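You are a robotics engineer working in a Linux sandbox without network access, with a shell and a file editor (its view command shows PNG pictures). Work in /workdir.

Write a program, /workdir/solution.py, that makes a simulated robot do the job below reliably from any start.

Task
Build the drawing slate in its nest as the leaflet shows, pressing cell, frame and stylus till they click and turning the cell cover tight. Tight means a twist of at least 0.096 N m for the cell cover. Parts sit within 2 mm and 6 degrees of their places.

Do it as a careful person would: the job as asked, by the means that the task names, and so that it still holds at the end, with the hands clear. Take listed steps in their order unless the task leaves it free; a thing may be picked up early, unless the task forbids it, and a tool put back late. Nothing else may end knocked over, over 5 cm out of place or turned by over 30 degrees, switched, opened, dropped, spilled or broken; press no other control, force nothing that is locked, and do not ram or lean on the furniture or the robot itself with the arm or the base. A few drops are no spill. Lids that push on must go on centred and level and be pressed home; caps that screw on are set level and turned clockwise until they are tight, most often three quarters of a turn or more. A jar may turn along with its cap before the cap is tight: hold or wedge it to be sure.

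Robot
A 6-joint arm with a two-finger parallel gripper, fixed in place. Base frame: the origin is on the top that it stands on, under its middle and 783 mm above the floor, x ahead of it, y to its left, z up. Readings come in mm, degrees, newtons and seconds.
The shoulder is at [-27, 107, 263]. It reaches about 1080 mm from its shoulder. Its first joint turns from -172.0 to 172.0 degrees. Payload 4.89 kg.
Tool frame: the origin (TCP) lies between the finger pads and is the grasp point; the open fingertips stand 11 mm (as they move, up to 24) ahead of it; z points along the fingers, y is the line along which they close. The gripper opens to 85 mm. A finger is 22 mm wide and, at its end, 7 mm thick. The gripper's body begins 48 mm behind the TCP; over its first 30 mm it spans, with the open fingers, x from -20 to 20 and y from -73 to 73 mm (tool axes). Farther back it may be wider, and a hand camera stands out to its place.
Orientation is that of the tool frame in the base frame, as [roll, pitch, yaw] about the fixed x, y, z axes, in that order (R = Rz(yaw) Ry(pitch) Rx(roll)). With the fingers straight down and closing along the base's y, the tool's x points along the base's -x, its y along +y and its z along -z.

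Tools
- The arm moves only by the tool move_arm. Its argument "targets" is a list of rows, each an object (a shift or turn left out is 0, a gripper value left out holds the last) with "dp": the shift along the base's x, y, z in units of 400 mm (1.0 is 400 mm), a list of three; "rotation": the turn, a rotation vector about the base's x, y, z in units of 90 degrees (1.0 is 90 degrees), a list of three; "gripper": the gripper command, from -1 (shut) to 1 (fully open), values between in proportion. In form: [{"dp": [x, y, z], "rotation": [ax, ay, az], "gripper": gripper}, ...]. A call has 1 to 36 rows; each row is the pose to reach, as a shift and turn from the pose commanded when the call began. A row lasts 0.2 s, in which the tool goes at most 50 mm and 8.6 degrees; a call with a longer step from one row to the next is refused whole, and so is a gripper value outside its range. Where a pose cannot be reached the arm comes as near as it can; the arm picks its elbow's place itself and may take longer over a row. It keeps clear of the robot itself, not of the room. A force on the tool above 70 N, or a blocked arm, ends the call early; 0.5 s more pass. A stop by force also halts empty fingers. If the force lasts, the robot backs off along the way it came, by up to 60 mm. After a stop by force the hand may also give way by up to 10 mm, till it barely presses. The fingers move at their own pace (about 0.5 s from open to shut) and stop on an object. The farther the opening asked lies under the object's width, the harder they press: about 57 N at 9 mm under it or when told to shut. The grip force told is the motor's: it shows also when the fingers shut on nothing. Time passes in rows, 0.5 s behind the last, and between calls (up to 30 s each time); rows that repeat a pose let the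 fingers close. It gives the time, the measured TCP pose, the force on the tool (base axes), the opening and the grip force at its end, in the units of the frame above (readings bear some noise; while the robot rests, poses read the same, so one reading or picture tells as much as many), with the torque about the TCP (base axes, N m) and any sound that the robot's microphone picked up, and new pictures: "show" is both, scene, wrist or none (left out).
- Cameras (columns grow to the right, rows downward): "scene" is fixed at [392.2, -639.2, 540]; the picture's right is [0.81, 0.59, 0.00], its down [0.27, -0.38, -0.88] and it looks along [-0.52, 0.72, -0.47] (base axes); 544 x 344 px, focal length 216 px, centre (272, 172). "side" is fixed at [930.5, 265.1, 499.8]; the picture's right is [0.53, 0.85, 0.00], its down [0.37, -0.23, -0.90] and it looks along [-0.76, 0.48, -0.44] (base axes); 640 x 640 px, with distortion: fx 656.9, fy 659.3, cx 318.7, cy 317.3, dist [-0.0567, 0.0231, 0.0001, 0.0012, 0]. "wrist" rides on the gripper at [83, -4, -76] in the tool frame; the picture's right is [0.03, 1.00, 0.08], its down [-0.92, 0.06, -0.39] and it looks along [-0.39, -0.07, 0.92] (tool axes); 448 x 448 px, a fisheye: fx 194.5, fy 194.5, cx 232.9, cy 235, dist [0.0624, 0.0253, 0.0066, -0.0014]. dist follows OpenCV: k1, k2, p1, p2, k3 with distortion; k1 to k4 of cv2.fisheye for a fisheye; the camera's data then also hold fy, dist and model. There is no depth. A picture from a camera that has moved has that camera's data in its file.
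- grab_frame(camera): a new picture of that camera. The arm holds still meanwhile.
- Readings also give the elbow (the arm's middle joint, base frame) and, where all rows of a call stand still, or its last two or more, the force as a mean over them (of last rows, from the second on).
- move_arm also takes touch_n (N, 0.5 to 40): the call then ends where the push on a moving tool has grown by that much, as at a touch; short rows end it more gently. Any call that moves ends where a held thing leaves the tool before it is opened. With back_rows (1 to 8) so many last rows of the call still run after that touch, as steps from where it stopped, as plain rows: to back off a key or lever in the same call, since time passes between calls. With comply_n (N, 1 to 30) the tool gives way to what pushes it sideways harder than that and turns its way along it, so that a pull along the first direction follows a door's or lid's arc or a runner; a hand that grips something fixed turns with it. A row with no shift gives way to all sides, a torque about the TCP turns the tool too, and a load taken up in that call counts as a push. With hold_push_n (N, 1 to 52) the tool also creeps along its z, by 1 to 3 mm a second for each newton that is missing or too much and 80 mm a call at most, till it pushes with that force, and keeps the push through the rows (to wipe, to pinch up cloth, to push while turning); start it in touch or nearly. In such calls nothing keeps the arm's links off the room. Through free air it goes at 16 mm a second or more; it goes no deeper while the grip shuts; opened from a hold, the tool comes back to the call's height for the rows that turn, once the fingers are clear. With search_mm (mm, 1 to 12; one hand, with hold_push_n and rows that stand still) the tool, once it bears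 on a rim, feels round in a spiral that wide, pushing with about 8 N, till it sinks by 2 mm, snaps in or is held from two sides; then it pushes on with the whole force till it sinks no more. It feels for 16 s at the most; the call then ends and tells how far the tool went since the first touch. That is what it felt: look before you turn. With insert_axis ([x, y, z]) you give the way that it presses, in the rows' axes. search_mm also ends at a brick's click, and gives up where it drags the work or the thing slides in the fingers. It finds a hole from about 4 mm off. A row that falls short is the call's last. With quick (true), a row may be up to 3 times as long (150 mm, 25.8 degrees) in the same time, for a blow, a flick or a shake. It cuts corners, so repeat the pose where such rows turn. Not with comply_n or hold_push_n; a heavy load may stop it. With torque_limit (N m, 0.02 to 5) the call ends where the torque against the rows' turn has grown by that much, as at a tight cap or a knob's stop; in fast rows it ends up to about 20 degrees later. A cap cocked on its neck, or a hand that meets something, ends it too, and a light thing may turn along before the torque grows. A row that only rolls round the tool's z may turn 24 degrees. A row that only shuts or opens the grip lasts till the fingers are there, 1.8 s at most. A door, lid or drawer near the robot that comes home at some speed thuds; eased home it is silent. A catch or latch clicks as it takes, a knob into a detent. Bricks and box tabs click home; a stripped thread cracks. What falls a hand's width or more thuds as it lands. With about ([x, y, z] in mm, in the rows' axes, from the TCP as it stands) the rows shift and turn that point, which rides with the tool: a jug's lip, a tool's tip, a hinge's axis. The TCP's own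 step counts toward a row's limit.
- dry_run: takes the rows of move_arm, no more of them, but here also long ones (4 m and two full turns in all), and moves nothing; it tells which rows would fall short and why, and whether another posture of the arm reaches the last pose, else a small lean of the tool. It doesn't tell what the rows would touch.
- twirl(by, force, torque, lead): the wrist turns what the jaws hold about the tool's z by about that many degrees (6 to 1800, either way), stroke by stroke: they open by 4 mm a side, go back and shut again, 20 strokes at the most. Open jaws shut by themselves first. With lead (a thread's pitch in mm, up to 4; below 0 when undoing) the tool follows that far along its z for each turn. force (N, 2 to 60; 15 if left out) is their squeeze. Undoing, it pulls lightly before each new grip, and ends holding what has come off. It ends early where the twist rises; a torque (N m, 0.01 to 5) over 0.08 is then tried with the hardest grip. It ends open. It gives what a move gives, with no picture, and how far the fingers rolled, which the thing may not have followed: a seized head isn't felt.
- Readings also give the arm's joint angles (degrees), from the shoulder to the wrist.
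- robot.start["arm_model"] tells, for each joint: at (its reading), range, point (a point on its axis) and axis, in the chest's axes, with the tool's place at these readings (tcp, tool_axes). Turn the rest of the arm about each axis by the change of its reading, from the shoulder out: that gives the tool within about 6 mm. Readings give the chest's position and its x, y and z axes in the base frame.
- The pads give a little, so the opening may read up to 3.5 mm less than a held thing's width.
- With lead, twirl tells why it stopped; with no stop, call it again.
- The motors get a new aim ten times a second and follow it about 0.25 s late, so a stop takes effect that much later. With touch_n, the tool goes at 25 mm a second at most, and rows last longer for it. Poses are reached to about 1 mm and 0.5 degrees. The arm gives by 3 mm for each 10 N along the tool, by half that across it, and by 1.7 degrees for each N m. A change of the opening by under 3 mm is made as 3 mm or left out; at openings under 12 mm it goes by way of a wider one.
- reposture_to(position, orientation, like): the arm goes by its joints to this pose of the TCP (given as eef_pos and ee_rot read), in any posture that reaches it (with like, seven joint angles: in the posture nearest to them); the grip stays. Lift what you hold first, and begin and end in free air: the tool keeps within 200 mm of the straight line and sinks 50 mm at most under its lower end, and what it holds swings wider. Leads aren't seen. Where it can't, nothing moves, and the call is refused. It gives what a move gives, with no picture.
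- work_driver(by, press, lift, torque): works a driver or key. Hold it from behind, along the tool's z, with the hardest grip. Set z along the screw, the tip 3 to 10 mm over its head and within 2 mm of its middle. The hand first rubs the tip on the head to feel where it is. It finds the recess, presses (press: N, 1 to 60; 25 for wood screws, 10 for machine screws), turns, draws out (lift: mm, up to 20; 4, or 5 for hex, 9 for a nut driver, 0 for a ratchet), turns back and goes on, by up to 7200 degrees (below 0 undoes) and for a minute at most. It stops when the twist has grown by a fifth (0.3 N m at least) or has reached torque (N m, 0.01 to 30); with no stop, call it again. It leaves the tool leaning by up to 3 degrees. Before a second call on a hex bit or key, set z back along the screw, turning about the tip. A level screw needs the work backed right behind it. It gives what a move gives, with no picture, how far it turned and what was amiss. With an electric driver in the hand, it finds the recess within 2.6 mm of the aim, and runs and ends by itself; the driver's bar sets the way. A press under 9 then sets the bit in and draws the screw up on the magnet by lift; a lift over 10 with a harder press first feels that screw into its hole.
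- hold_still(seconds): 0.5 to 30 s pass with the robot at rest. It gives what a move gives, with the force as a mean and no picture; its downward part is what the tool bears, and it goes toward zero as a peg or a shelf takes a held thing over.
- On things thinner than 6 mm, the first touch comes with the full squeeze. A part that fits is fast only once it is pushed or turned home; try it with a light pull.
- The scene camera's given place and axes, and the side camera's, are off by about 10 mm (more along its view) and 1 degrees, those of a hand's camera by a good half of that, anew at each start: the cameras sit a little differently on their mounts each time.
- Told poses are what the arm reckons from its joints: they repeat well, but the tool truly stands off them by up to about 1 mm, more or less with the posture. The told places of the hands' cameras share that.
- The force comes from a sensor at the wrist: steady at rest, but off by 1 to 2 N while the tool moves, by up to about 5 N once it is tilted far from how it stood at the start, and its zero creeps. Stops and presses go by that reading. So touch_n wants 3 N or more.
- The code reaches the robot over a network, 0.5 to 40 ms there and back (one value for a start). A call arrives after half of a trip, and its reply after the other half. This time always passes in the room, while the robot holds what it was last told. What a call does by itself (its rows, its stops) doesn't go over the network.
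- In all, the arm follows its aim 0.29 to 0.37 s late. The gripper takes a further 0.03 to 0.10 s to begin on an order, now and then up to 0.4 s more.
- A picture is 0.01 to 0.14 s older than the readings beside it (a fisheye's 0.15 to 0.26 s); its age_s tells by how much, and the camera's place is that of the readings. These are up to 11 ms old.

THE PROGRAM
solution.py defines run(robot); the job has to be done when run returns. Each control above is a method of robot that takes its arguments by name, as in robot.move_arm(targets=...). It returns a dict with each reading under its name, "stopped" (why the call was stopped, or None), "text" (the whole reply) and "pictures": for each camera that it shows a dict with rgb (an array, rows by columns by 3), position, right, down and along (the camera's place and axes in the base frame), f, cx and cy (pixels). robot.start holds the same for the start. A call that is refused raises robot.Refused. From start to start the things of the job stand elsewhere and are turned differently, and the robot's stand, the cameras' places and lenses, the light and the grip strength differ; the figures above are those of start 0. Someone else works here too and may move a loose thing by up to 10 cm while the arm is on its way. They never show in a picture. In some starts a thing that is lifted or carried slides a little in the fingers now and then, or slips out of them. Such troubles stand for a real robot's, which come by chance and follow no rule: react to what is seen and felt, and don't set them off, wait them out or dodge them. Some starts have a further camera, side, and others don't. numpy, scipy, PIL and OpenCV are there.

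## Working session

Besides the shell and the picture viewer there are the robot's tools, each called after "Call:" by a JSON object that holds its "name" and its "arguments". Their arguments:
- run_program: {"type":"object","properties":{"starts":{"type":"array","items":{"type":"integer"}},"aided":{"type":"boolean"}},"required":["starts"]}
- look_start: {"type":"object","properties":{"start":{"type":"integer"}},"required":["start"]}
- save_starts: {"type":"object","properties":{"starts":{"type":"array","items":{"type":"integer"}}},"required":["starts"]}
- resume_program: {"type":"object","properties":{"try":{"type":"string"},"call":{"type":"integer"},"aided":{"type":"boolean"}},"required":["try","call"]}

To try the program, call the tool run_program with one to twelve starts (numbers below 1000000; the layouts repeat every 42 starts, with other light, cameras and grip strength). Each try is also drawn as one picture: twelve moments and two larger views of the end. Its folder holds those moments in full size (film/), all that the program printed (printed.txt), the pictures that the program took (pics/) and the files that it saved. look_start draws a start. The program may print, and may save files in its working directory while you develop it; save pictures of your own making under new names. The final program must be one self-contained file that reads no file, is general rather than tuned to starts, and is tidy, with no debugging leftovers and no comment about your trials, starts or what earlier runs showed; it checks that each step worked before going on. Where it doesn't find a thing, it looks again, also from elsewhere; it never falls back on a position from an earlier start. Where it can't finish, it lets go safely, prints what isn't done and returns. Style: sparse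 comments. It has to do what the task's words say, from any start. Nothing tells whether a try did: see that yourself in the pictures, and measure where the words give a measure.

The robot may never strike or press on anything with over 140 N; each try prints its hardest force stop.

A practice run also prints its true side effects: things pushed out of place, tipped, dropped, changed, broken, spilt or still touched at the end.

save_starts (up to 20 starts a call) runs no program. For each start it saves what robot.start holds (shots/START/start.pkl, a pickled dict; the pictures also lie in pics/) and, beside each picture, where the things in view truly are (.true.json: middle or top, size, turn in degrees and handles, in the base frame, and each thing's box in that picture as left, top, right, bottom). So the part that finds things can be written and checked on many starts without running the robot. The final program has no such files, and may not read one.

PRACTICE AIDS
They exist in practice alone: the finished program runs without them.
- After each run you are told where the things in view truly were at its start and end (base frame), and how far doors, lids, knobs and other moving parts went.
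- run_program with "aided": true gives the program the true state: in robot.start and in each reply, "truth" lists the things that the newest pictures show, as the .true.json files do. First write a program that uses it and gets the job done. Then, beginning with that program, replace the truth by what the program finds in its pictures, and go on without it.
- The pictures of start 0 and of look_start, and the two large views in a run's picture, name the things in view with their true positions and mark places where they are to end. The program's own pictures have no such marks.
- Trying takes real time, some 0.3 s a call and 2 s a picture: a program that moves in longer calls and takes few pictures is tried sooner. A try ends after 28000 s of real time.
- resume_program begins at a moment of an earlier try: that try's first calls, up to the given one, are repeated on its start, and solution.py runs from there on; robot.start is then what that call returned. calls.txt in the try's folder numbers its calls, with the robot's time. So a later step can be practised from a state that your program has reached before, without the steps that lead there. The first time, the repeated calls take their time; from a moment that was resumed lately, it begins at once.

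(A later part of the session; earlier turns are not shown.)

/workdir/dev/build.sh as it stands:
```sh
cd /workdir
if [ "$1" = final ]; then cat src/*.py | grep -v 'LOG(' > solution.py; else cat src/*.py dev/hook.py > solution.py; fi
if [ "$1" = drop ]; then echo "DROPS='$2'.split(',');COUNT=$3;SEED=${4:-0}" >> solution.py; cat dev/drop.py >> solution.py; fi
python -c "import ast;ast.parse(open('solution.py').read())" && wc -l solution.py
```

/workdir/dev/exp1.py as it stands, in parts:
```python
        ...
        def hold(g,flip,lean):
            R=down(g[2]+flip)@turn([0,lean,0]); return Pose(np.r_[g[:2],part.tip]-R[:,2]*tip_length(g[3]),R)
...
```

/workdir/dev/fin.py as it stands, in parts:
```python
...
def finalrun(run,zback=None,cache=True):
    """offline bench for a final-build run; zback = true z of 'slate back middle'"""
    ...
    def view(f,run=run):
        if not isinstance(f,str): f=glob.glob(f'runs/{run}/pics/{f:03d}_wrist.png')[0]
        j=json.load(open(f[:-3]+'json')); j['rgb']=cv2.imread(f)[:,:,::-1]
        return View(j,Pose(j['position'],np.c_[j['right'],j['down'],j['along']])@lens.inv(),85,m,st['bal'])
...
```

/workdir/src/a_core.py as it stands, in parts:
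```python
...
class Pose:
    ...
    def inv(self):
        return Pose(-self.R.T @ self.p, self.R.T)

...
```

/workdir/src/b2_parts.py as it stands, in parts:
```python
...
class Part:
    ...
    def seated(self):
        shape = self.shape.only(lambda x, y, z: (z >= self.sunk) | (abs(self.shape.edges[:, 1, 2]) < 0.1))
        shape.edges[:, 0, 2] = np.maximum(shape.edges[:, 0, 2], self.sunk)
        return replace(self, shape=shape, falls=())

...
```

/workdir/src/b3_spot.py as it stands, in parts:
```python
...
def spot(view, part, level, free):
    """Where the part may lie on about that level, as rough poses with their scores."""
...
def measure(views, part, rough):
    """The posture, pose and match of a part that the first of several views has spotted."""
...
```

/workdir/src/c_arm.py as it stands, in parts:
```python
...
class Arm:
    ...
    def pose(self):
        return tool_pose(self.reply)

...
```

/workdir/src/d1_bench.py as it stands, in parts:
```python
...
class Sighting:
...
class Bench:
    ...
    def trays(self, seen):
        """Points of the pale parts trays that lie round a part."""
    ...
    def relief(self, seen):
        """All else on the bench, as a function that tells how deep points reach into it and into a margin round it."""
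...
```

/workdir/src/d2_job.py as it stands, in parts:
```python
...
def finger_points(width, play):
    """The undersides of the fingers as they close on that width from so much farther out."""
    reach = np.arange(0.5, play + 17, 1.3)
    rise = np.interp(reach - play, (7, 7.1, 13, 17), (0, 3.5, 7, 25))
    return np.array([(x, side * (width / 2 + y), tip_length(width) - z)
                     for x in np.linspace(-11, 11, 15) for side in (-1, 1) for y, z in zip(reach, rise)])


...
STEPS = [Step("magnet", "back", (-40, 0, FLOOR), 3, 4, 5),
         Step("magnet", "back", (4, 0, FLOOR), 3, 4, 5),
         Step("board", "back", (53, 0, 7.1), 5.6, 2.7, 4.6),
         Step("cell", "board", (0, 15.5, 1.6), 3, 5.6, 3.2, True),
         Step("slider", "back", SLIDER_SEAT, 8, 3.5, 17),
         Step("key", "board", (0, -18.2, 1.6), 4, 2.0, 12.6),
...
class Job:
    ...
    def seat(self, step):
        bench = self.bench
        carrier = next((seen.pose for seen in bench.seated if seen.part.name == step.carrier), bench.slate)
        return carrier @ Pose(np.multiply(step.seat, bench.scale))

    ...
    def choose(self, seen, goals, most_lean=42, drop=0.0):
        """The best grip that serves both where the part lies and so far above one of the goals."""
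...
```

Call:
{"name": "run_program", "arguments": {"starts": [16800,16801,16803,16804,16805,16806,16807,16809,16810,16813,16814,16815]}}

```text
start 16800: the program ran to its end; ended at 901 s after 498 calls; force stops 0; side effects: none; picture: runs/126_start16800/film.png
truly, at the start (base frame, mm): round magnet middle [321.0, 643.0, 13.0], turned -79.0 degrees; round magnet middle [302.0, 838.0, 13.0], turned -101.0 degrees; slate circuit board middle [272.0, 504.0, 13.0], turned 92.0 degrees; erase key middle [242.0, 746.0, 3.0], turned -138.0 degrees; lock slider middle [256.0, 639.0, 6.0], turned 97.0 degrees; screen panel middle [267.0, 394.0, 13.0], turned -97.0 degrees; coin cell middle [310.0, 737.0, 12.0], turned -89.0 degrees; slate frame middle [83.0, 487.0, 11.0], turned -97.0 degrees; cell cover middle [315.0, 877.0, 10.0], turned -15.0 degrees; stylus middle [394.0, 484.0, 1.0], turned 111.0 degrees; slate parts board middle [235.0, 437.0, 6.0], turned 91.0 degrees
truly, at the end (base frame, mm): round magnet middle [155.0, 698.0, 10.0], turned -40.0 degrees; round magnet middle [161.0, 655.0, 10.0], turned -37.0 degrees; slate circuit board middle [149.0, 747.0, 14.0], turned 98.0 degrees; erase key middle [167.0, 750.0, 20.0], turned -146.0 degrees; lock slider middle [191.0, 716.0, 16.0], turned 97.0 degrees; screen panel middle [157.0, 677.0, 16.0], turned -83.0 degrees; coin cell middle [133.0, 745.0, 16.0], turned -64.0 degrees; slate frame middle [156.0, 695.0, 21.0], turned 97.0 degrees; cell cover middle [133.0, 746.0, 26.0], turned 2.0 degrees; stylus middle [122.0, 672.0, 27.0], turned 97.0 degrees; slate back middle [156.0, 695.0, 12.0], turned 97.0 degrees; small parts board middle [309.0, 764.0, 4.0], turned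 95.0 degrees; slate parts board middle [235.0, 437.0, 6.0], turned 91.0 degrees; slate leaflet middle [105.0, 1019.0, 134.0], turned 97.0 degrees; battery middle [-93.0, 482.0, 7.0], turned -79.0 degrees; battery middle [-165.0, 804.0, 7.0], turned -88.0 degrees

start 16801: the program ran to its end; ended at 1056 s after 567 calls; force stops 0; side effects: none; picture: runs/126_start16801/film.png
truly, at the start (base frame, mm): round magnet middle [331.0, 836.0, 6.0], turned -132.0 degrees; round magnet middle [293.0, 744.0, 6.0], turned -123.0 degrees; slate circuit board middle [128.0, 551.0, 6.0], turned 83.0 degrees; erase key middle [246.0, 796.0, -3.0], turned -107.0 degrees; lock slider middle [228.0, 608.0, -2.0], turned -64.0 degrees; screen panel middle [110.0, 448.0, 6.0], turned -112.0 degrees; coin cell middle [259.0, 651.0, 5.0], turned 67.0 degrees; slate frame middle [50.0, 557.0, 7.0], turned -110.0 degrees; cell cover middle [353.0, 747.0, -3.0], turned 25.0 degrees; stylus middle [277.0, 500.0, -6.0], turned 49.0 degrees; slate parts board middle [82.0, 497.0, -1.0], turned 78.0 degrees; small parts board middle [303.0, 769.0, -3.0], turned 71.0 degrees; slate back middle [148.0, 758.0, 4.0], turned 77.0 degrees
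truly, at the end (base frame, mm): round magnet middle [149.0, 762.0, 3.0], turned 147.0 degrees; round magnet middle [140.0, 721.0, 3.0], turned -51.0 degrees; slate circuit board middle [160.0, 807.0, 7.0], turned 77.0 degrees; erase key middle [177.0, 803.0, 12.0], turned -151.0 degrees; lock slider middle [186.0, 765.0, 8.0], turned -103.0 degrees; screen panel middle [144.0, 742.0, 8.0], turned -103.0 degrees; coin cell middle [146.0, 810.0, 8.0], turned 11.0 degrees; slate frame middle [148.0, 758.0, 13.0], turned 77.0 degrees; cell cover middle [146.0, 810.0, 17.0], turned -49.0 degrees; stylus middle [111.0, 750.0, 18.0], turned 77.0 degrees; slate back middle [148.0, 758.0, 4.0], turned 77.0 degrees; small parts board middle [303.0, 769.0, -3.0], turned 71.0 degrees; slate parts board middle [82.0, 497.0, -1.0], turned 78.0 degrees; slate leaflet middle [216.0, 1079.0, 129.0], turned 77.0 degrees; battery middle [-159.0, 647.0, 0.0], turned -99.0 degrees; battery middle [-113.0, 973.0, 0.0], turned -108.0 degrees
Trying the board again: it slipped out of the fingers.

start 16803: the program ran to its end; ended at 967 s after 520 calls; force stops 0; side effects: none; picture: runs/126_start16803/film.png
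truly, at the start (base frame, mm): round magnet middle [777.0, -63.0, 14.0], turned 24.0 degrees; round magnet middle [948.0, 52.0, 14.0], turned 41.0 degrees; slate circuit board middle [622.0, -76.0, 15.0], turned -144.0 degrees; erase key middle [983.0, 69.0, 11.0], turned -82.0 degrees; lock slider middle [661.0, 24.0, 8.0], turned -137.0 degrees; screen panel middle [522.0, -133.0, 15.0], turned -167.0 degrees; coin cell middle [859.0, -6.0, 13.0], turned 14.0 degrees; slate frame middle [499.0, -13.0, 19.0], turned -71.0 degrees; cell cover middle [958.0, -7.0, 6.0], turned -149.0 degrees; stylus middle [712.0, -140.0, 3.0], turned 62.0 degrees; toy handle number two middle [443.0, 246.0, 6.0], turned -145.0 degrees; battery middle [449.0, 237.0, 9.0], turned -145.0 degrees; front shell middle [407.0, 220.0, 9.0], turned 33.0 degrees; foam tray middle [318.0, 566.0, 23.0], turned -146.0 degrees; front shell middle [671.0, 421.0, 9.0], turned 24.0 degrees; foam tray middle [101.0, 418.0, 23.0], turned -148.0 degrees
truly, at the end (base frame, mm): round magnet middle [748.0, 96.0, 12.0], turned 87.0 degrees; round magnet middle [713.0, 76.0, 12.0], turned 76.0 degrees; slate circuit board middle [787.0, 120.0, 16.0], turned 31.0 degrees; erase key middle [795.0, 106.0, 21.0], turned -52.0 degrees; lock slider middle [775.0, 72.0, 17.0], turned -150.0 degrees; screen panel middle [730.0, 87.0, 17.0], turned -149.0 degrees; coin cell middle [780.0, 133.0, 17.0], turned 32.0 degrees; slate frame middle [744.0, 95.0, 22.0], turned 31.0 degrees; cell cover middle [779.0, 133.0, 26.0], turned 160.0 degrees; stylus middle [712.0, 116.0, 27.0], turned 31.0 degrees; slate back middle [744.0, 95.0, 13.0], turned 31.0 degrees; small parts board middle [880.0, 10.0, 6.0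], turned 33.0 degrees; slate parts board middle [548.0, -79.0, 8.0], turned 27.0 degrees; slate leaflet middle [1016.0, 278.0, 131.0], turned 30.0 degrees; battery middle [449.0, 237.0, 9.0], turned -145.0 degrees; battery middle [714.0, 432.0, 9.0], turned -154.0 degrees

start 16804: the program ran to its end; ended at 1833 s after 1043 calls; force stops 0; side effects: none; picture: runs/126_start16804/film.png
truly, at the start (base frame, mm): round magnet middle [927.0, 32.0, 14.0], turned -176.0 degrees; round magnet middle [823.0, 24.0, 14.0], turned -158.0 degrees; slate circuit board middle [624.0, 126.0, 14.0], turned -161.0 degrees; erase key middle [808.0, 72.0, 5.0], turned 172.0 degrees; lock slider middle [694.0, 135.0, 7.0], turned -126.0 degrees; screen panel middle [517.0, 86.0, 14.0], turned -149.0 degrees; coin cell middle [725.0, 12.0, 13.0], turned 18.0 degrees; slate frame middle [538.0, 212.0, 13.0], turned 136.0 degrees; cell cover middle [961.0, -22.0, 5.0], turned 165.0 degrees; stylus middle [572.0, -54.0, 2.0], turned 0.0 degrees
truly, at the end (base frame, mm): round magnet middle [917.0, 60.0, 13.0], turned -125.0 degrees; round magnet middle [757.0, 159.0, 11.0], turned -90.0 degrees; slate circuit board middle [625.0, 127.0, 14.0], turned -161.0 degrees; erase key middle [808.0, 72.0, 5.0], turned 172.0 degrees; lock slider middle [694.0, 135.0, 7.0], turned -126.0 degrees; screen panel middle [517.0, 86.0, 14.0], turned -149.0 degrees; coin cell middle [725.0, 12.0, 13.0], turned 18.0 degrees; slate frame middle [538.0, 212.0, 13.0], turned 136.0 degrees; cell cover middle [961.0, -22.0, 5.0], turned 165.0 degrees; stylus middle [572.0, -54.0, 2.0], turned 0.0 degrees; small parts board middle [850.0, 28.0, 5.0], turned 7.0 degrees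; slate back middle [796.0, 163.0, 12.0], turned 6.0 degrees; slate parts board middle [545.0, 136.0, 7.0], turned 20.0 degrees; slate leaflet middle [1103.0, 204.0, 127.0], turned 1.0 degrees; battery middle [591.0, 418.0, 8.0], turned -170.0 degrees; toy handle number two middle [589.0, 429.0, 4.0], turned -170.0 degrees
Trying the magnet again: it slipped out of the fingers.
Trying the magnet again: the magnet was not gripped.
Trying the magnet again: the magnet was not gripped.
Trying the magnet again: the magnet was not gripped.
Trying the magnet again: the magnet was not gripped.
Trying the magnet again: the magnet was not gripped.
Stopped: the magnet is out of reach. Not done: magnet, board, cell, slider, key, screen, frame, cover, stylus.

start 16805: the program ran to its end; ended at 922 s after 506 calls; force stops 0; side effects: none; picture: runs/126_start16805/film.png
truly, at the start (base frame, mm): round magnet middle [176.0, 652.0, 16.0], turned -91.0 degrees; round magnet middle [210.0, 868.0, 16.0], turned -121.0 degrees; slate circuit board middle [124.0, 553.0, 16.0], turned -132.0 degrees; erase key middle [248.0, 801.0, 6.0], turned -146.0 degrees; lock slider middle [176.0, 629.0, 15.0], turned 173.0 degrees; screen panel middle [110.0, 436.0, 16.0], turned 66.0 degrees; coin cell middle [188.0, 757.0, 15.0], turned 58.0 degrees; slate frame middle [11.0, 542.0, 16.0], turned 133.0 degrees; cell cover middle [223.0, 889.0, 13.0], turned 75.0 degrees; stylus middle [61.0, 320.0, 4.0], turned -171.0 degrees; slate parts board middle [77.0, 488.0, 9.0], turned 83.0 degrees
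truly, at the end (base frame, mm): round magnet middle [40.0, 698.0, 13.0], turned -113.0 degrees; round magnet middle [45.0, 742.0, 13.0], turned -123.0 degrees; slate circuit board middle [50.0, 792.0, 17.0], turned 84.0 degrees; erase key middle [68.0, 790.0, 23.0], turned -170.0 degrees; lock slider middle [84.0, 750.0, 19.0], turned -96.0 degrees; screen panel middle [43.0, 720.0, 19.0], turned 84.0 degrees; coin cell middle [34.0, 793.0, 18.0], turned -36.0 degrees; slate frame middle [45.0, 738.0, 24.0], turned 84.0 degrees; cell cover middle [35.0, 793.0, 28.0], turned 32.0 degrees; stylus middle [6.0, 723.0, 29.0], turned 84.0 degrees; slate back middle [45.0, 738.0, 14.0], turned 84.0 degrees; small parts board middle [193.0, 785.0, 6.0], turned 81.0 degrees; slate parts board middle [77.0, 488.0, 9.0], turned 83.0 degrees; slate leaflet middle [62.0, 1079.0, 140.0], turned 85.0 degrees; battery middle [-245.0, 586.0, 9.0], turned -92.0 degrees; battery middle [-242.0, 916.0, 9.0], turned -101.0 degrees

start 16806: the program ran to its end; ended at 953 s after 524 calls; force stops 0; side effects: none; picture: runs/126_start16806/film.png
truly, at the start (base frame, mm): round magnet middle [658.0, 43.0, 9.0], turned -147.0 degrees; round magnet middle [741.0, 100.0, 9.0], turned -157.0 degrees; slate circuit board middle [548.0, 12.0, 9.0], turned 39.0 degrees; erase key middle [799.0, 125.0, 5.0], turned -133.0 degrees; lock slider middle [683.0, 130.0, 2.0], turned 75.0 degrees; screen panel middle [477.0, -61.0, 9.0], turned 25.0 degrees; coin cell middle [819.0, 163.0, 8.0], turned -165.0 degrees; slate frame middle [453.0, 81.0, 8.0], turned -39.0 degrees; cell cover middle [771.0, 58.0, 0.0], turned -72.0 degrees; stylus middle [498.0, -159.0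, 3.0], turned 87.0 degrees; battery middle [317.0, 277.0, 4.0], turned -132.0 degrees; battery lead middle [277.0, 286.0, 11.0]; toy handle number two middle [308.0, 285.0, 0.0], turned -132.0 degrees; front shell middle [280.0, 251.0, 4.0], turned 46.0 degrees; front shell middle [493.0, 505.0, 4.0], turned 37.0 degrees; battery middle [533.0, 526.0, 4.0], turned -141.0 degrees
truly, at the end (base frame, mm): round magnet middle [639.0, 206.0, 6.0], turned -98.0 degrees; round magnet middle [609.0, 178.0, 6.0], turned -99.0 degrees; slate circuit board middle [671.0, 237.0, 10.0], turned 44.0 degrees; erase key middle [682.0, 225.0, 15.0], turned -165.0 degrees; lock slider middle [671.0, 189.0, 11.0], turned 44.0 degrees; screen panel middle [624.0, 192.0, 11.0], turned 44.0 degrees; coin cell middle [661.0, 248.0, 11.0], turned 180.0 degrees; slate frame middle [636.0, 204.0, 16.0], turned 44.0 degrees; cell cover middle [661.0, 248.0, 20.0], turned -21.0 degrees; stylus middle [600.0, 217.0, 21.0], turned 44.0 degrees; slate back middle [636.0, 204.0, 7.0], turned 44.0 degrees; small parts board middle [758.0, 118.0, 0.0], turned 38.0 degrees; slate parts board middle [482.0, -11.0, 2.0], turned 48.0 degrees; slate leaflet middle [858.0, 430.0, 127.0], turned 47.0 degrees; battery middle [317.0, 277.0, 4.0], turned -132.0 degrees; toy handle number two middle [308.0, 285.0, 0.0], turned -132.0 degrees

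start 16807: the program ran to its end; ended at 995 s after 515 calls; force stops 0; side effects: none; picture: runs/126_start16807/film.png
truly, at the start (base frame, mm): round magnet middle [599.0, -423.0, 7.0], turned -36.0 degrees; round magnet middle [673.0, -486.0, 7.0], turned 155.0 degrees; slate circuit board middle [499.0, -339.0, 7.0], turned -41.0 degrees; erase key middle [524.0, -440.0, -2.0], turned -73.0 degrees; lock slider middle [642.0, -440.0, 6.0], turned 34.0 degrees; screen panel middle [405.0, -272.0, 7.0], turned 127.0 degrees; coin cell middle [745.0, -543.0, 6.0], turned -38.0 degrees; slate frame middle [587.0, -228.0, 6.0], turned 148.0 degrees; cell cover middle [644.0, -532.0, -1.0], turned 25.0 degrees; stylus middle [442.0, -124.0, 1.0], turned 166.0 degrees; slate parts board middle [459.0, -271.0, 1.0], turned -32.0 degrees; front shell middle [690.0, 1.0, 2.0], turned -31.0 degrees; battery middle [724.0, -29.0, 2.0], turned 151.0 degrees
truly, at the end (base frame, mm): round magnet middle [730.0, -359.0, 4.0], turned 22.0 degrees; round magnet middle [695.0, -336.0, 4.0], turned -164.0 degrees; slate circuit board middle [768.0, -384.0, 8.0], turned -33.0 degrees; erase key middle [759.0, -398.0, 14.0], turned -90.0 degrees; lock slider middle [720.0, -394.0, 10.0], turned -33.0 degrees; screen panel middle [712.0, -347.0, 10.0], turned 147.0 degrees; coin cell middle [776.0, -372.0, 9.0], turned -151.0 degrees; slate frame middle [727.0, -356.0, 15.0], turned -33.0 degrees; cell cover middle [776.0, -371.0, 19.0], turned 50.0 degrees; stylus middle [731.0, -318.0, 20.0], turned -33.0 degrees; slate back middle [727.0, -356.0, 6.0], turned -33.0 degrees; small parts board middle [690.0, -500.0, -2.0], turned -38.0 degrees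; battery middle [724.0, -29.0, 2.0], turned 151.0 degrees; toy handle number two middle [730.0, -19.0, -2.0], turned 151.0 degrees; slate parts board middle [459.0, -271.0, 1.0], turned -32.0 degrees; front shell middle [690.0, 1.0, 2.0], turned -31.0 degrees

start 16809: the program ran to its end; ended at 1084 s after 570 calls; force stops 1, the hardest at 70 N; side effects: none; picture: runs/126_start16809/film.png
truly, at the start (base frame, mm): round magnet middle [195.0, 637.0, 7.0], turned 94.0 degrees; round magnet middle [196.0, 746.0, 7.0], turned 115.0 degrees; slate circuit board middle [104.0, 557.0, 8.0], turned 54.0 degrees; erase key middle [255.0, 890.0, -2.0], turned 28.0 degrees; lock slider middle [192.0, 622.0, 6.0], turned -10.0 degrees; screen panel middle [93.0, 436.0, 8.0], turned -97.0 degrees; coin cell middle [195.0, 855.0, 6.0], turned -107.0 degrees; slate frame middle [-44.0, 481.0, 13.0], turned 63.0 degrees; cell cover middle [208.0, 781.0, 4.0], turned -105.0 degrees; stylus middle [156.0, 536.0, 2.0], turned -85.0 degrees; slate parts board middle [56.0, 486.0, 1.0], turned 84.0 degrees; slate back middle [42.0, 732.0, 7.0], turned 86.0 degrees; small parts board middle [193.0, 772.0, -2.0], turned 89.0 degrees
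truly, at the end (base frame, mm): round magnet middle [43.0, 737.0, 5.0], turned -168.0 degrees; round magnet middle [40.0, 691.0, 5.0], turned 145.0 degrees; slate circuit board middle [47.0, 789.0, 10.0], turned 84.0 degrees; erase key middle [65.0, 787.0, 16.0], turned 104.0 degrees; lock slider middle [84.0, 746.0, 11.0], turned 86.0 degrees; screen panel middle [41.0, 714.0, 11.0], turned -94.0 degrees; coin cell middle [30.0, 791.0, 11.0], turned -156.0 degrees; slate frame middle [42.0, 733.0, 16.0], turned 86.0 degrees; cell cover middle [30.0, 789.0, 22.0], turned -121.0 degrees; stylus middle [3.0, 716.0, 22.0], turned 86.0 degrees; slate back middle [42.0, 733.0, 7.0], turned 86.0 degrees; small parts board middle [193.0, 772.0, -2.0], turned 89.0 degrees; slate parts board middle [56.0, 486.0, 1.0], turned 84.0 degrees; slate leaflet middle [58.0, 1060.0, 122.0], turned 86.0 degrees; battery middle [-250.0, 902.0, 1.0], turned -99.0 degrees; front shell middle [-266.0, 860.0, 1.0], turned 79.0 degrees
Trying the magnet again: the magnet was not gripped.
Trying the cover again: it slipped out of the fingers.

start 16810: the program ran to its end; ended at 1020 s after 537 calls; force stops 0; side effects: none; picture: runs/126_start16810/film.png
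truly, at the start (base frame, mm): round magnet middle [770.0, -24.0, 7.0], turned -173.0 degrees; round magnet middle [873.0, -3.0, 7.0], turned -173.0 degrees; slate circuit board middle [648.0, 90.0, 5.0], turned -173.0 degrees; erase key middle [780.0, 39.0, -4.0], turned -14.0 degrees; lock slider middle [734.0, 79.0, -2.0], turned 4.0 degrees; screen panel middle [543.0, 60.0, 5.0], turned -171.0 degrees; coin cell middle [971.0, 12.0, 6.0], turned -10.0 degrees; slate frame middle [535.0, -22.0, 5.0], turned 0.0 degrees; cell cover middle [1010.0, 28.0, 3.0], turned -10.0 degrees; stylus middle [697.0, -73.0, -6.0], turned 2.0 degrees; front shell middle [582.0, 381.0, 1.0], turned 10.0 degrees; toy handle number two middle [624.0, 393.0, -3.0], turned -168.0 degrees; battery middle [627.0, 381.0, 0.0], turned -168.0 degrees; foam tray middle [390.0, 690.0, 16.0], turned -169.0 degrees
truly, at the end (base frame, mm): round magnet middle [845.0, 135.0, 2.0], turned -128.0 degrees; round magnet middle [804.0, 130.0, 2.0], turned -162.0 degrees; slate circuit board middle [890.0, 142.0, 6.0], turned 7.0 degrees; erase key middle [892.0, 125.0, 12.0], turned 42.0 degrees; lock slider middle [860.0, 102.0, 8.0], turned 8.0 degrees; screen panel middle [824.0, 132.0, 8.0], turned 8.0 degrees; coin cell middle [888.0, 156.0, 7.0], turned -71.0 degrees; slate frame middle [841.0, 135.0, 12.0], turned 8.0 degrees; cell cover middle [888.0, 156.0, 17.0], turned -61.0 degrees; stylus middle [820.0, 166.0, 18.0], turned 8.0 degrees; slate back middle [841.0, 135.0, 4.0], turned 8.0 degrees; small parts board middle [893.0, 0.0, -3.0], turned 10.0 degrees; slate parts board middle [573.0, 101.0, -1.0], turned 15.0 degrees; slate leaflet middle [1164.0, 188.0, 124.0], turned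 6.0 degrees; battery middle [948.0, 455.0, 0.0], turned -177.0 degrees; front shell middle [903.0, 461.0, 1.0], turned 1.0 degrees

start 16813: the program ran to its end; ended at 1334 s after 695 calls; force stops 0; side effects: none; picture: runs/126_start16813/film.png
truly, at the start (base frame, mm): round magnet middle [468.0, -606.0, 10.0], turned 131.0 degrees; round magnet middle [611.0, -754.0, 10.0], turned -52.0 degrees; slate circuit board middle [427.0, -407.0, 8.0], turned 127.0 degrees; erase key middle [400.0, -557.0, -1.0], turned 28.0 degrees; lock slider middle [598.0, -379.0, 1.0], turned 68.0 degrees; screen panel middle [360.0, -326.0, 8.0], turned 128.0 degrees; coin cell middle [542.0, -677.0, 9.0], turned -32.0 degrees; slate frame middle [483.0, -258.0, 13.0], turned 166.0 degrees; cell cover middle [579.0, -709.0, 6.0], turned -114.0 degrees; stylus middle [276.0, -444.0, -3.0], turned 102.0 degrees; slate parts board middle [408.0, -335.0, 2.0], turned -50.0 degrees; front shell middle [676.0, -183.0, 3.0], turned -46.0 degrees; battery middle [701.0, -221.0, 3.0], turned 136.0 degrees; toy handle number two middle [709.0, -214.0, -1.0], turned 136.0 degrees
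truly, at the end (base frame, mm): round magnet middle [618.0, -540.0, 5.0], turned -177.0 degrees; round magnet middle [590.0, -508.0, 5.0], turned -33.0 degrees; slate circuit board middle [648.0, -574.0, 9.0], turned -49.0 degrees; erase key middle [635.0, -585.0, 15.0], turned 100.0 degrees; lock slider middle [598.0, -572.0, 11.0], turned 131.0 degrees; screen panel middle [604.0, -524.0, 11.0], turned 131.0 degrees; coin cell middle [659.0, -564.0, 10.0], turned -16.0 degrees; slate frame middle [615.0, -537.0, 16.0], turned -49.0 degrees; cell cover middle [659.0, -565.0, 20.0], turned -136.0 degrees; stylus middle [333.0, -455.0, -3.0], turned 119.0 degrees; slate back middle [615.0, -537.0, 7.0], turned -49.0 degrees; small parts board middle [558.0, -696.0, 0.0], turned -45.0 degrees; slate parts board middle [408.0, -335.0, 2.0], turned -50.0 degrees; toy handle number two middle [709.0, -214.0, -1.0], turned 136.0 degrees; front shell middle [676.0, -183.0, 3.0], turned -46.0 degrees; front shell middle [922.0, -406.0, 3.0], turned -55.0 degrees
Trying the stylus again: something is in the way beside the stylus.
Trying the stylus again: something is in the way beside the stylus.
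Trying the stylus again: something is in the way beside the stylus.
Trying the stylus again: something is in the way beside the stylus.
Trying the stylus again: something is in the way beside the stylus.
Trying the stylus again: something is in the way beside the stylus.
Trying the stylus again: something is in the way beside the stylus.
Trying the stylus again: something is in the way beside the stylus.
Trying the stylus again: something is in the way beside the stylus.
Trying the stylus again: something is in the way beside the stylus.
Trying the stylus again: something is in the way beside the stylus.
Trying the stylus again: something is in the way beside the stylus.
Trying the stylus again: something is in the way beside the stylus.
Trying the stylus again: something is in the way beside the stylus.
Stopped: the stylus would not go in: something is in the way beside the stylus. Not done: stylus.

start 16814: the program ran to its end; ended at 1001 s after 513 calls; force stops 0; side effects: none; picture: runs/126_start16814/film.png
truly, at the start (base frame, mm): round magnet middle [746.0, -98.0, 9.0], turned 174.0 degrees; round magnet middle [944.0, -107.0, 9.0], turned -9.0 degrees; slate circuit board middle [643.0, -23.0, 12.0], turned -179.0 degrees; erase key middle [832.0, -44.0, 1.0], turned -56.0 degrees; lock slider middle [754.0, 144.0, 3.0], turned 57.0 degrees; screen panel middle [523.0, 3.0, 11.0], turned 170.0 degrees; coin cell middle [846.0, -99.0, 8.0], turned 7.0 degrees; slate frame middle [448.0, 90.0, 10.0], turned -141.0 degrees; cell cover middle [934.0, -167.0, 2.0], turned -37.0 degrees; stylus middle [508.0, -88.0, 5.0], turned 91.0 degrees; front shell middle [619.0, 333.0, 4.0], turned -2.0 degrees; battery lead middle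 [644.0, 358.0, 11.0]; battery middle [663.0, 323.0, 4.0], turned 180.0 degrees; toy handle number two middle [663.0, 334.0, 0.0], turned 180.0 degrees; slate parts board middle [575.0, 26.0, 4.0], turned -11.0 degrees
truly, at the end (base frame, mm): round magnet middle [826.0, 36.0, 8.0], turned -128.0 degrees; round magnet middle [780.0, 40.0, 8.0], turned -12.0 degrees; slate circuit board middle [879.0, 33.0, 13.0], turned -4.0 degrees; erase key middle [877.0, 13.0, 19.0], turned 5.0 degrees; lock slider middle [836.0, -4.0, 14.0], turned -4.0 degrees; screen panel middle [803.0, 38.0, 14.0], turned 176.0 degrees; coin cell middle [880.0, 49.0, 14.0], turned 42.0 degrees; slate frame middle [822.0, 37.0, 19.0], turned -4.0 degrees; cell cover middle [879.0, 49.0, 25.0], turned -95.0 degrees; stylus middle [806.0, 77.0, 25.0], turned -4.0 degrees; slate back middle [822.0, 37.0, 10.0], turned -4.0 degrees; small parts board middle [870.0, -103.0, 1.0], turned -3.0 degrees; slate parts board middle [575.0, 26.0, 4.0], turned -11.0 degrees; slate leaflet middle [1156.0, 30.0, 125.0], turned -5.0 degrees; battery middle [993.0, 329.0, 4.0], turned 171.0 degrees; battery middle [663.0, 323.0, 4.0], turned 180.0 degrees
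Trying the stylus again: something is in the way beside the stylus.

start 16815: the program ran to its end; ended at 1129 s after 624 calls; force stops 0; side effects: none; picture: runs/126_start16815/film.png
truly, at the start (base frame, mm): round magnet middle [945.0, 41.0, 7.0], turned -142.0 degrees; round magnet middle [859.0, -16.0, 7.0], turned 58.0 degrees; slate circuit board middle [625.0, -56.0, 8.0], turned 7.0 degrees; erase key middle [1004.0, 36.0, -2.0], turned -5.0 degrees; lock slider middle [806.0, 41.0, -1.0], turned -169.0 degrees; screen panel middle [530.0, -114.0, 7.0], turned 17.0 degrees; coin cell middle [770.0, -74.0, 6.0], turned -113.0 degrees; slate frame middle [493.0, 3.0, 12.0], turned 114.0 degrees; cell cover middle [967.0, 70.0, 5.0], turned 86.0 degrees; stylus middle [714.0, -60.0, -4.0], turned -43.0 degrees; battery middle [453.0, 243.0, 1.0], turned -145.0 degrees; slate parts board middle [548.0, -62.0, 1.0], turned 28.0 degrees; toy handle number two middle [447.0, 252.0, -2.0], turned -145.0 degrees; slate back middle [747.0, 99.0, 6.0], turned 31.0 degrees; front shell middle [411.0, 226.0, 2.0], turned 33.0 degrees; battery lead middle [417.0, 261.0, 8.0]
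truly, at the end (base frame, mm): round magnet middle [751.0, 101.0, 5.0], turned -113.0 degrees; round magnet middle [713.0, 79.0, 5.0], turned 110.0 degrees; slate circuit board middle [792.0, 125.0, 9.0], turned 30.0 degrees; erase key middle [800.0, 110.0, 14.0], turned 25.0 degrees; lock slider middle [779.0, 75.0, 10.0], turned -149.0 degrees; screen panel middle [732.0, 90.0, 10.0], turned 30.0 degrees; coin cell middle [784.0, 139.0, 10.0], turned -167.0 degrees; slate frame middle [747.0, 99.0, 15.0], turned 30.0 degrees; cell cover middle [784.0, 139.0, 20.0], turned -36.0 degrees; stylus middle [713.0, 121.0, 21.0], turned 30.0 degrees; slate back middle [747.0, 99.0, 6.0], turned 30.0 degrees; small parts board middle [879.0, 1.0, -2.0], turned 35.0 degrees; slate parts board middle [548.0, -62.0, 1.0], turned 28.0 degrees; slate leaflet middle [1025.0, 272.0, 125.0], turned 31.0 degrees; battery middle [453.0, 243.0, 1.0], turned -145.0 degrees; toy handle number two middle [447.0, 252.0, -2.0], turned -145.0 degrees
```

```bash
cd /workdir
for r in 16804 16813; do ls runs/126_start$r/pics/*wrist.png | sed 's/.*\///; s/_wrist.png//' | sort -n | tail -7 | tr '\n' ' '; echo; done
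python dev/zoomseq.py 126_start16804 1185 1300 917 60 10 70 233; cp v/a.png v/b.png; python dev/zoomseq.py 126_start16813 830 900 333 -455 0 140 233; python - <<'EOF'
import cv2,numpy as np
a,b=cv2.imread('/workdir/v/b.png'),cv2.imread('/workdir/v/a.png'); cv2.imwrite('/workdir/v/a.png',np.vstack([a[-466:][:233],b[-466:][:233]]))
EOF
```

```text
1094 1096 1098 1100 1102 1104 1108 
713 715 718 732 734 736 754 Traceback (most recent call last):
  File "/workdir/dev/zoomseq.py", line 21, in <module>
    cv2.imwrite('v/a.png',np.vstack([np.hstack(ims[i:i+w]) for i in range(0,len(ims),w)]))
                          ~~~~~~~~~^^^^^^^^^^^^^^^^^^^^^^^^^^^^^^^^^^^^^^^^^^^^^^^^^^^^^^
    return _nx.concatenate(arrs, 0, dtype=dtype, casting=casting)
           ~~~~~~~~~~~~~~~^^^^^^^^^^^^^^^^^^^^^^^^^^^^^^^^^^^^^^^
ValueError: need at least one array to concatenate
Traceback (most recent call last):
  File "/workdir/dev/zoomseq.py", line 21, in <module>
    cv2.imwrite('v/a.png',np.vstack([np.hstack(ims[i:i+w]) for i in range(0,len(ims),w)]))
                          ~~~~~~~~~^^^^^^^^^^^^^^^^^^^^^^^^^^^^^^^^^^^^^^^^^^^^^^^^^^^^^^
ValueError: need at least one array to concatenate
```

View /workdir/v/a.png

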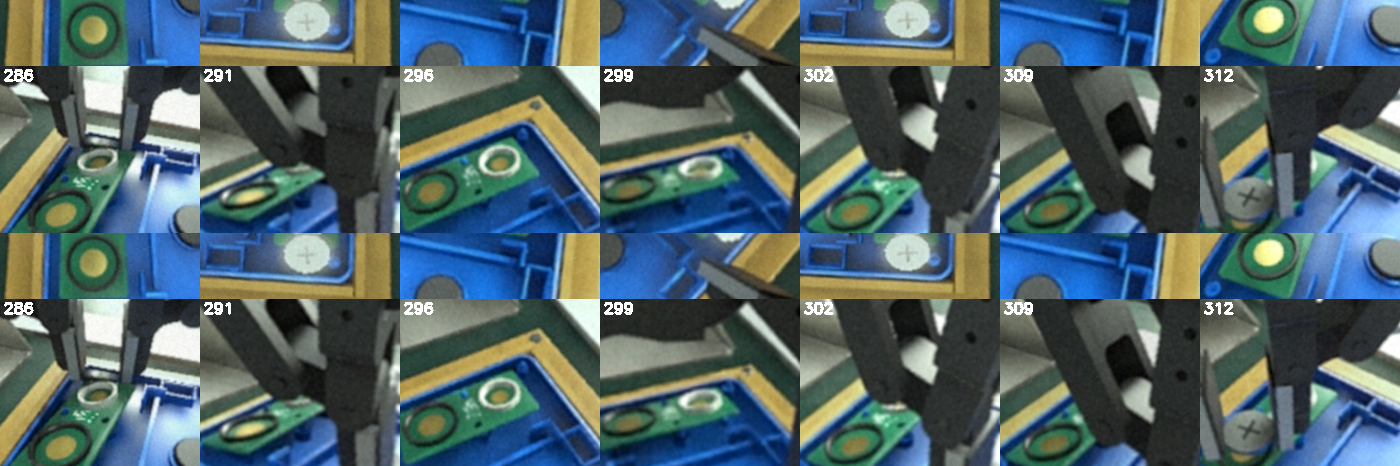

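```bash
cd /workdir && python dev/zoomseq.py 126_start16804 1085 1110 917 60 10 70 233; cp v/a.png v/b.png; python dev/zoomseq.py 126_start16813 713 740 333 -455 0 140 233; python - <<'EOF'
import cv2,numpy as np
a,b=cv2.imread('/workdir/v/b.png'),cv2.imread('/workdir/v/a.png'); cv2.imwrite('/workdir/v/a.png',np.vstack([a[:233],b[:233]]))
EOF
```

```text
12
6
```

View /workdir/v/a.png

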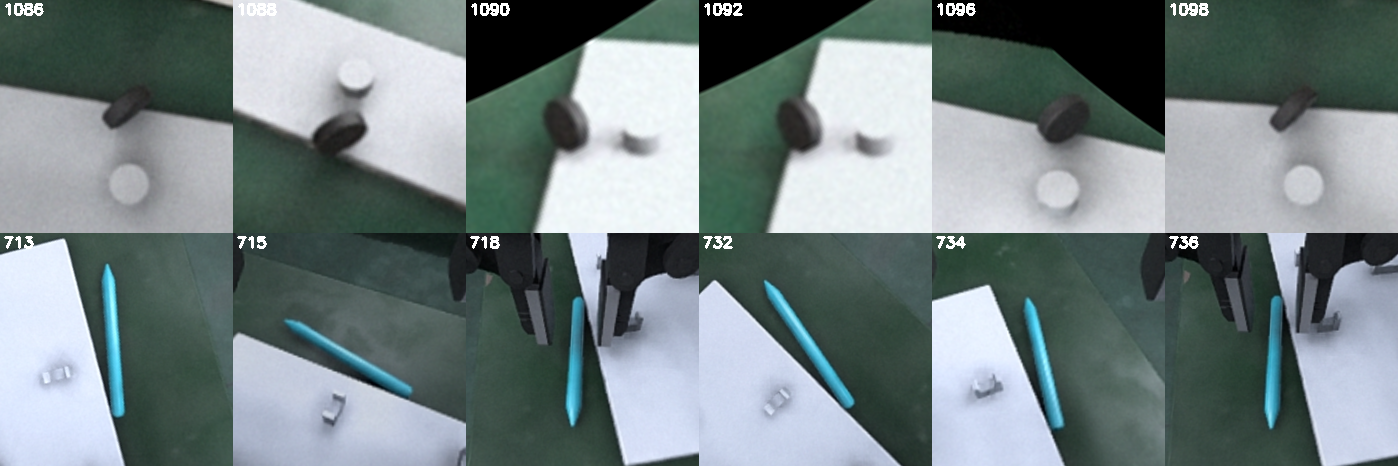

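```bash
cd /workdir; sh dev/build.sh >/dev/null; sed -n '/^def spot(/,/^def levelled/p' src/b3_spot.py | head -52; cat > dev/t.py <<'EOF'
from fin import *
b,view,X=finalrun('126_start16813',7)
job=Job.__new__(Job); job.arm=b.arm; job.bench=b; job.failed=[]; job.done=STEPS[:9]
for st in job.done: b.seated.append(Sighting(b.parts[st.name],job.seat(st),[0]))
part=b.parts['stylus']; V=[view(713),view(715)]
h=max(spot(V[0],part,-7,b.free),key=lambda h:h[0]); _,pose,m=measure(V,part,h[1]); seen=Sighting(part,pose,V)
print(b.slate.inv()(pose.p).round(1),round(pose.yaw),m.round(2),'tray pts',len(b.trays(seen)))
D=b.relief(seen)
for i in range(6):
    mv=job.choose(seen,[(0,job.seat(STEPS[9]))],30,2.8); t=pose@mv.hold
    print(round(mv.cost),mv.hold.p.round(1),round(180-mv.hold.tilt),D(t(finger_points(mv.width,4))).round(1)); job.failed.append(t)
EOF
python dev/t.py
```

```text
def spot(view, part, level, free):
    """Where the part may lie on about that level, as rough poses with their scores."""
    shape = part.shape.only(lambda x, y, z: part.shape.shown(1e4 * UP)[0])
    top = part.size[2] * 0.7 if part.colour else shape.edges[:, 0, 2].mean()
    height = view.pose.p[2] - level - top
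    plan = Plan(view, Pose([*view.pose.p[:2], level + top]), 2.2 * height, height / 160)
    plan.clear &= free(part, view.pose.p, plan.points)
    results = []
    if part.colour:
        mask = cv2.medianBlur(np.uint8(part.colour(plan.rgb)), 3)
        for operation in (cv2.MORPH_CLOSE, cv2.MORPH_OPEN):
            mask = cv2.morphologyEx(mask, operation, disc(1.9 / plan.step))
        area = part.size[0] * part.size[1]
        for blob in blobs(plan, mask > 0, area / 8, area * 4):
            if part.name == "key" and view.sample(view.project([blob.p])).max() < 125:  # brown shade, not orange
                continue
            miss = min(abs(np.log(np.sort(p.size[:2]) / (blob.width, blob.length))).sum() for p in part.postures())
            results.append((np.exp(-0.7 * miss), Pose(blob.p - top * UP, turn([0, 0, blob.yaw]))))
        return sorted(results, key=lambda result: -result[0])

    def share(mask, size):
        return cv2.blur(np.float32(mask), (int(size / plan.step) | 1,) * 2)
    scores, yaws = sweep(plan, shape.only(lambda x, y, z: np.arange(len(x)) % (len(x) // 90 + 1) == 0), part.yaws)
    if part.name == "board":
        scores *= share(is_green(plan.rgb), 28) > 0.15
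    elif part.name == "key":
        scores *= share(is_orange(plan.rgb), 8) > 0.85
    else:
        scores *= share(is_grey(plan.rgb), part.size[1] * 0.6) > 0.85
        scores *= (part.name == "cover") | (share(is_yellow(plan.rgb), 30) < 0.35)
    for _ in range(4):
        _, score, _, cell = cv2.minMaxLoc(scores)
        results.append((score, Pose(plan.place(cell) - top * UP, turn([0, 0, yaws[cell[::-1]]]))))
        cv2.circle(scores, cell, int(12 / plan.step), 0, -1)
    return [result for result in results if result[0] > part.fair / 2]


def levelled(part, pose):
cal [ 614.65 -536.22    0.5 ] -48.263270529635484 0.9377093138371005 0.5964233455883495 [-4.92 -0.2   7.11] | layout [ 615.32 -536.85    0.91] -48.42595729826752 0.9370921598652355
[-249.2 -155.4   -6.8] 120 [0.87 0.76] tray pts 75067
68 [ 0.   0.  25.2] 0 [3.9 3.9]
71 [11.3  0.  25.2] 0 [3.8 3.8]
71 [-11.3   0.   25.2] 0 [3.9 3.9]
93 [ 0.   0.  25.2] 0 [3.9 3.9]
96 [11.3  0.  25.2] 0 [3.8 3.8]
96 [-11.3   0.   25.2] 0 [3.9 3.9]
```

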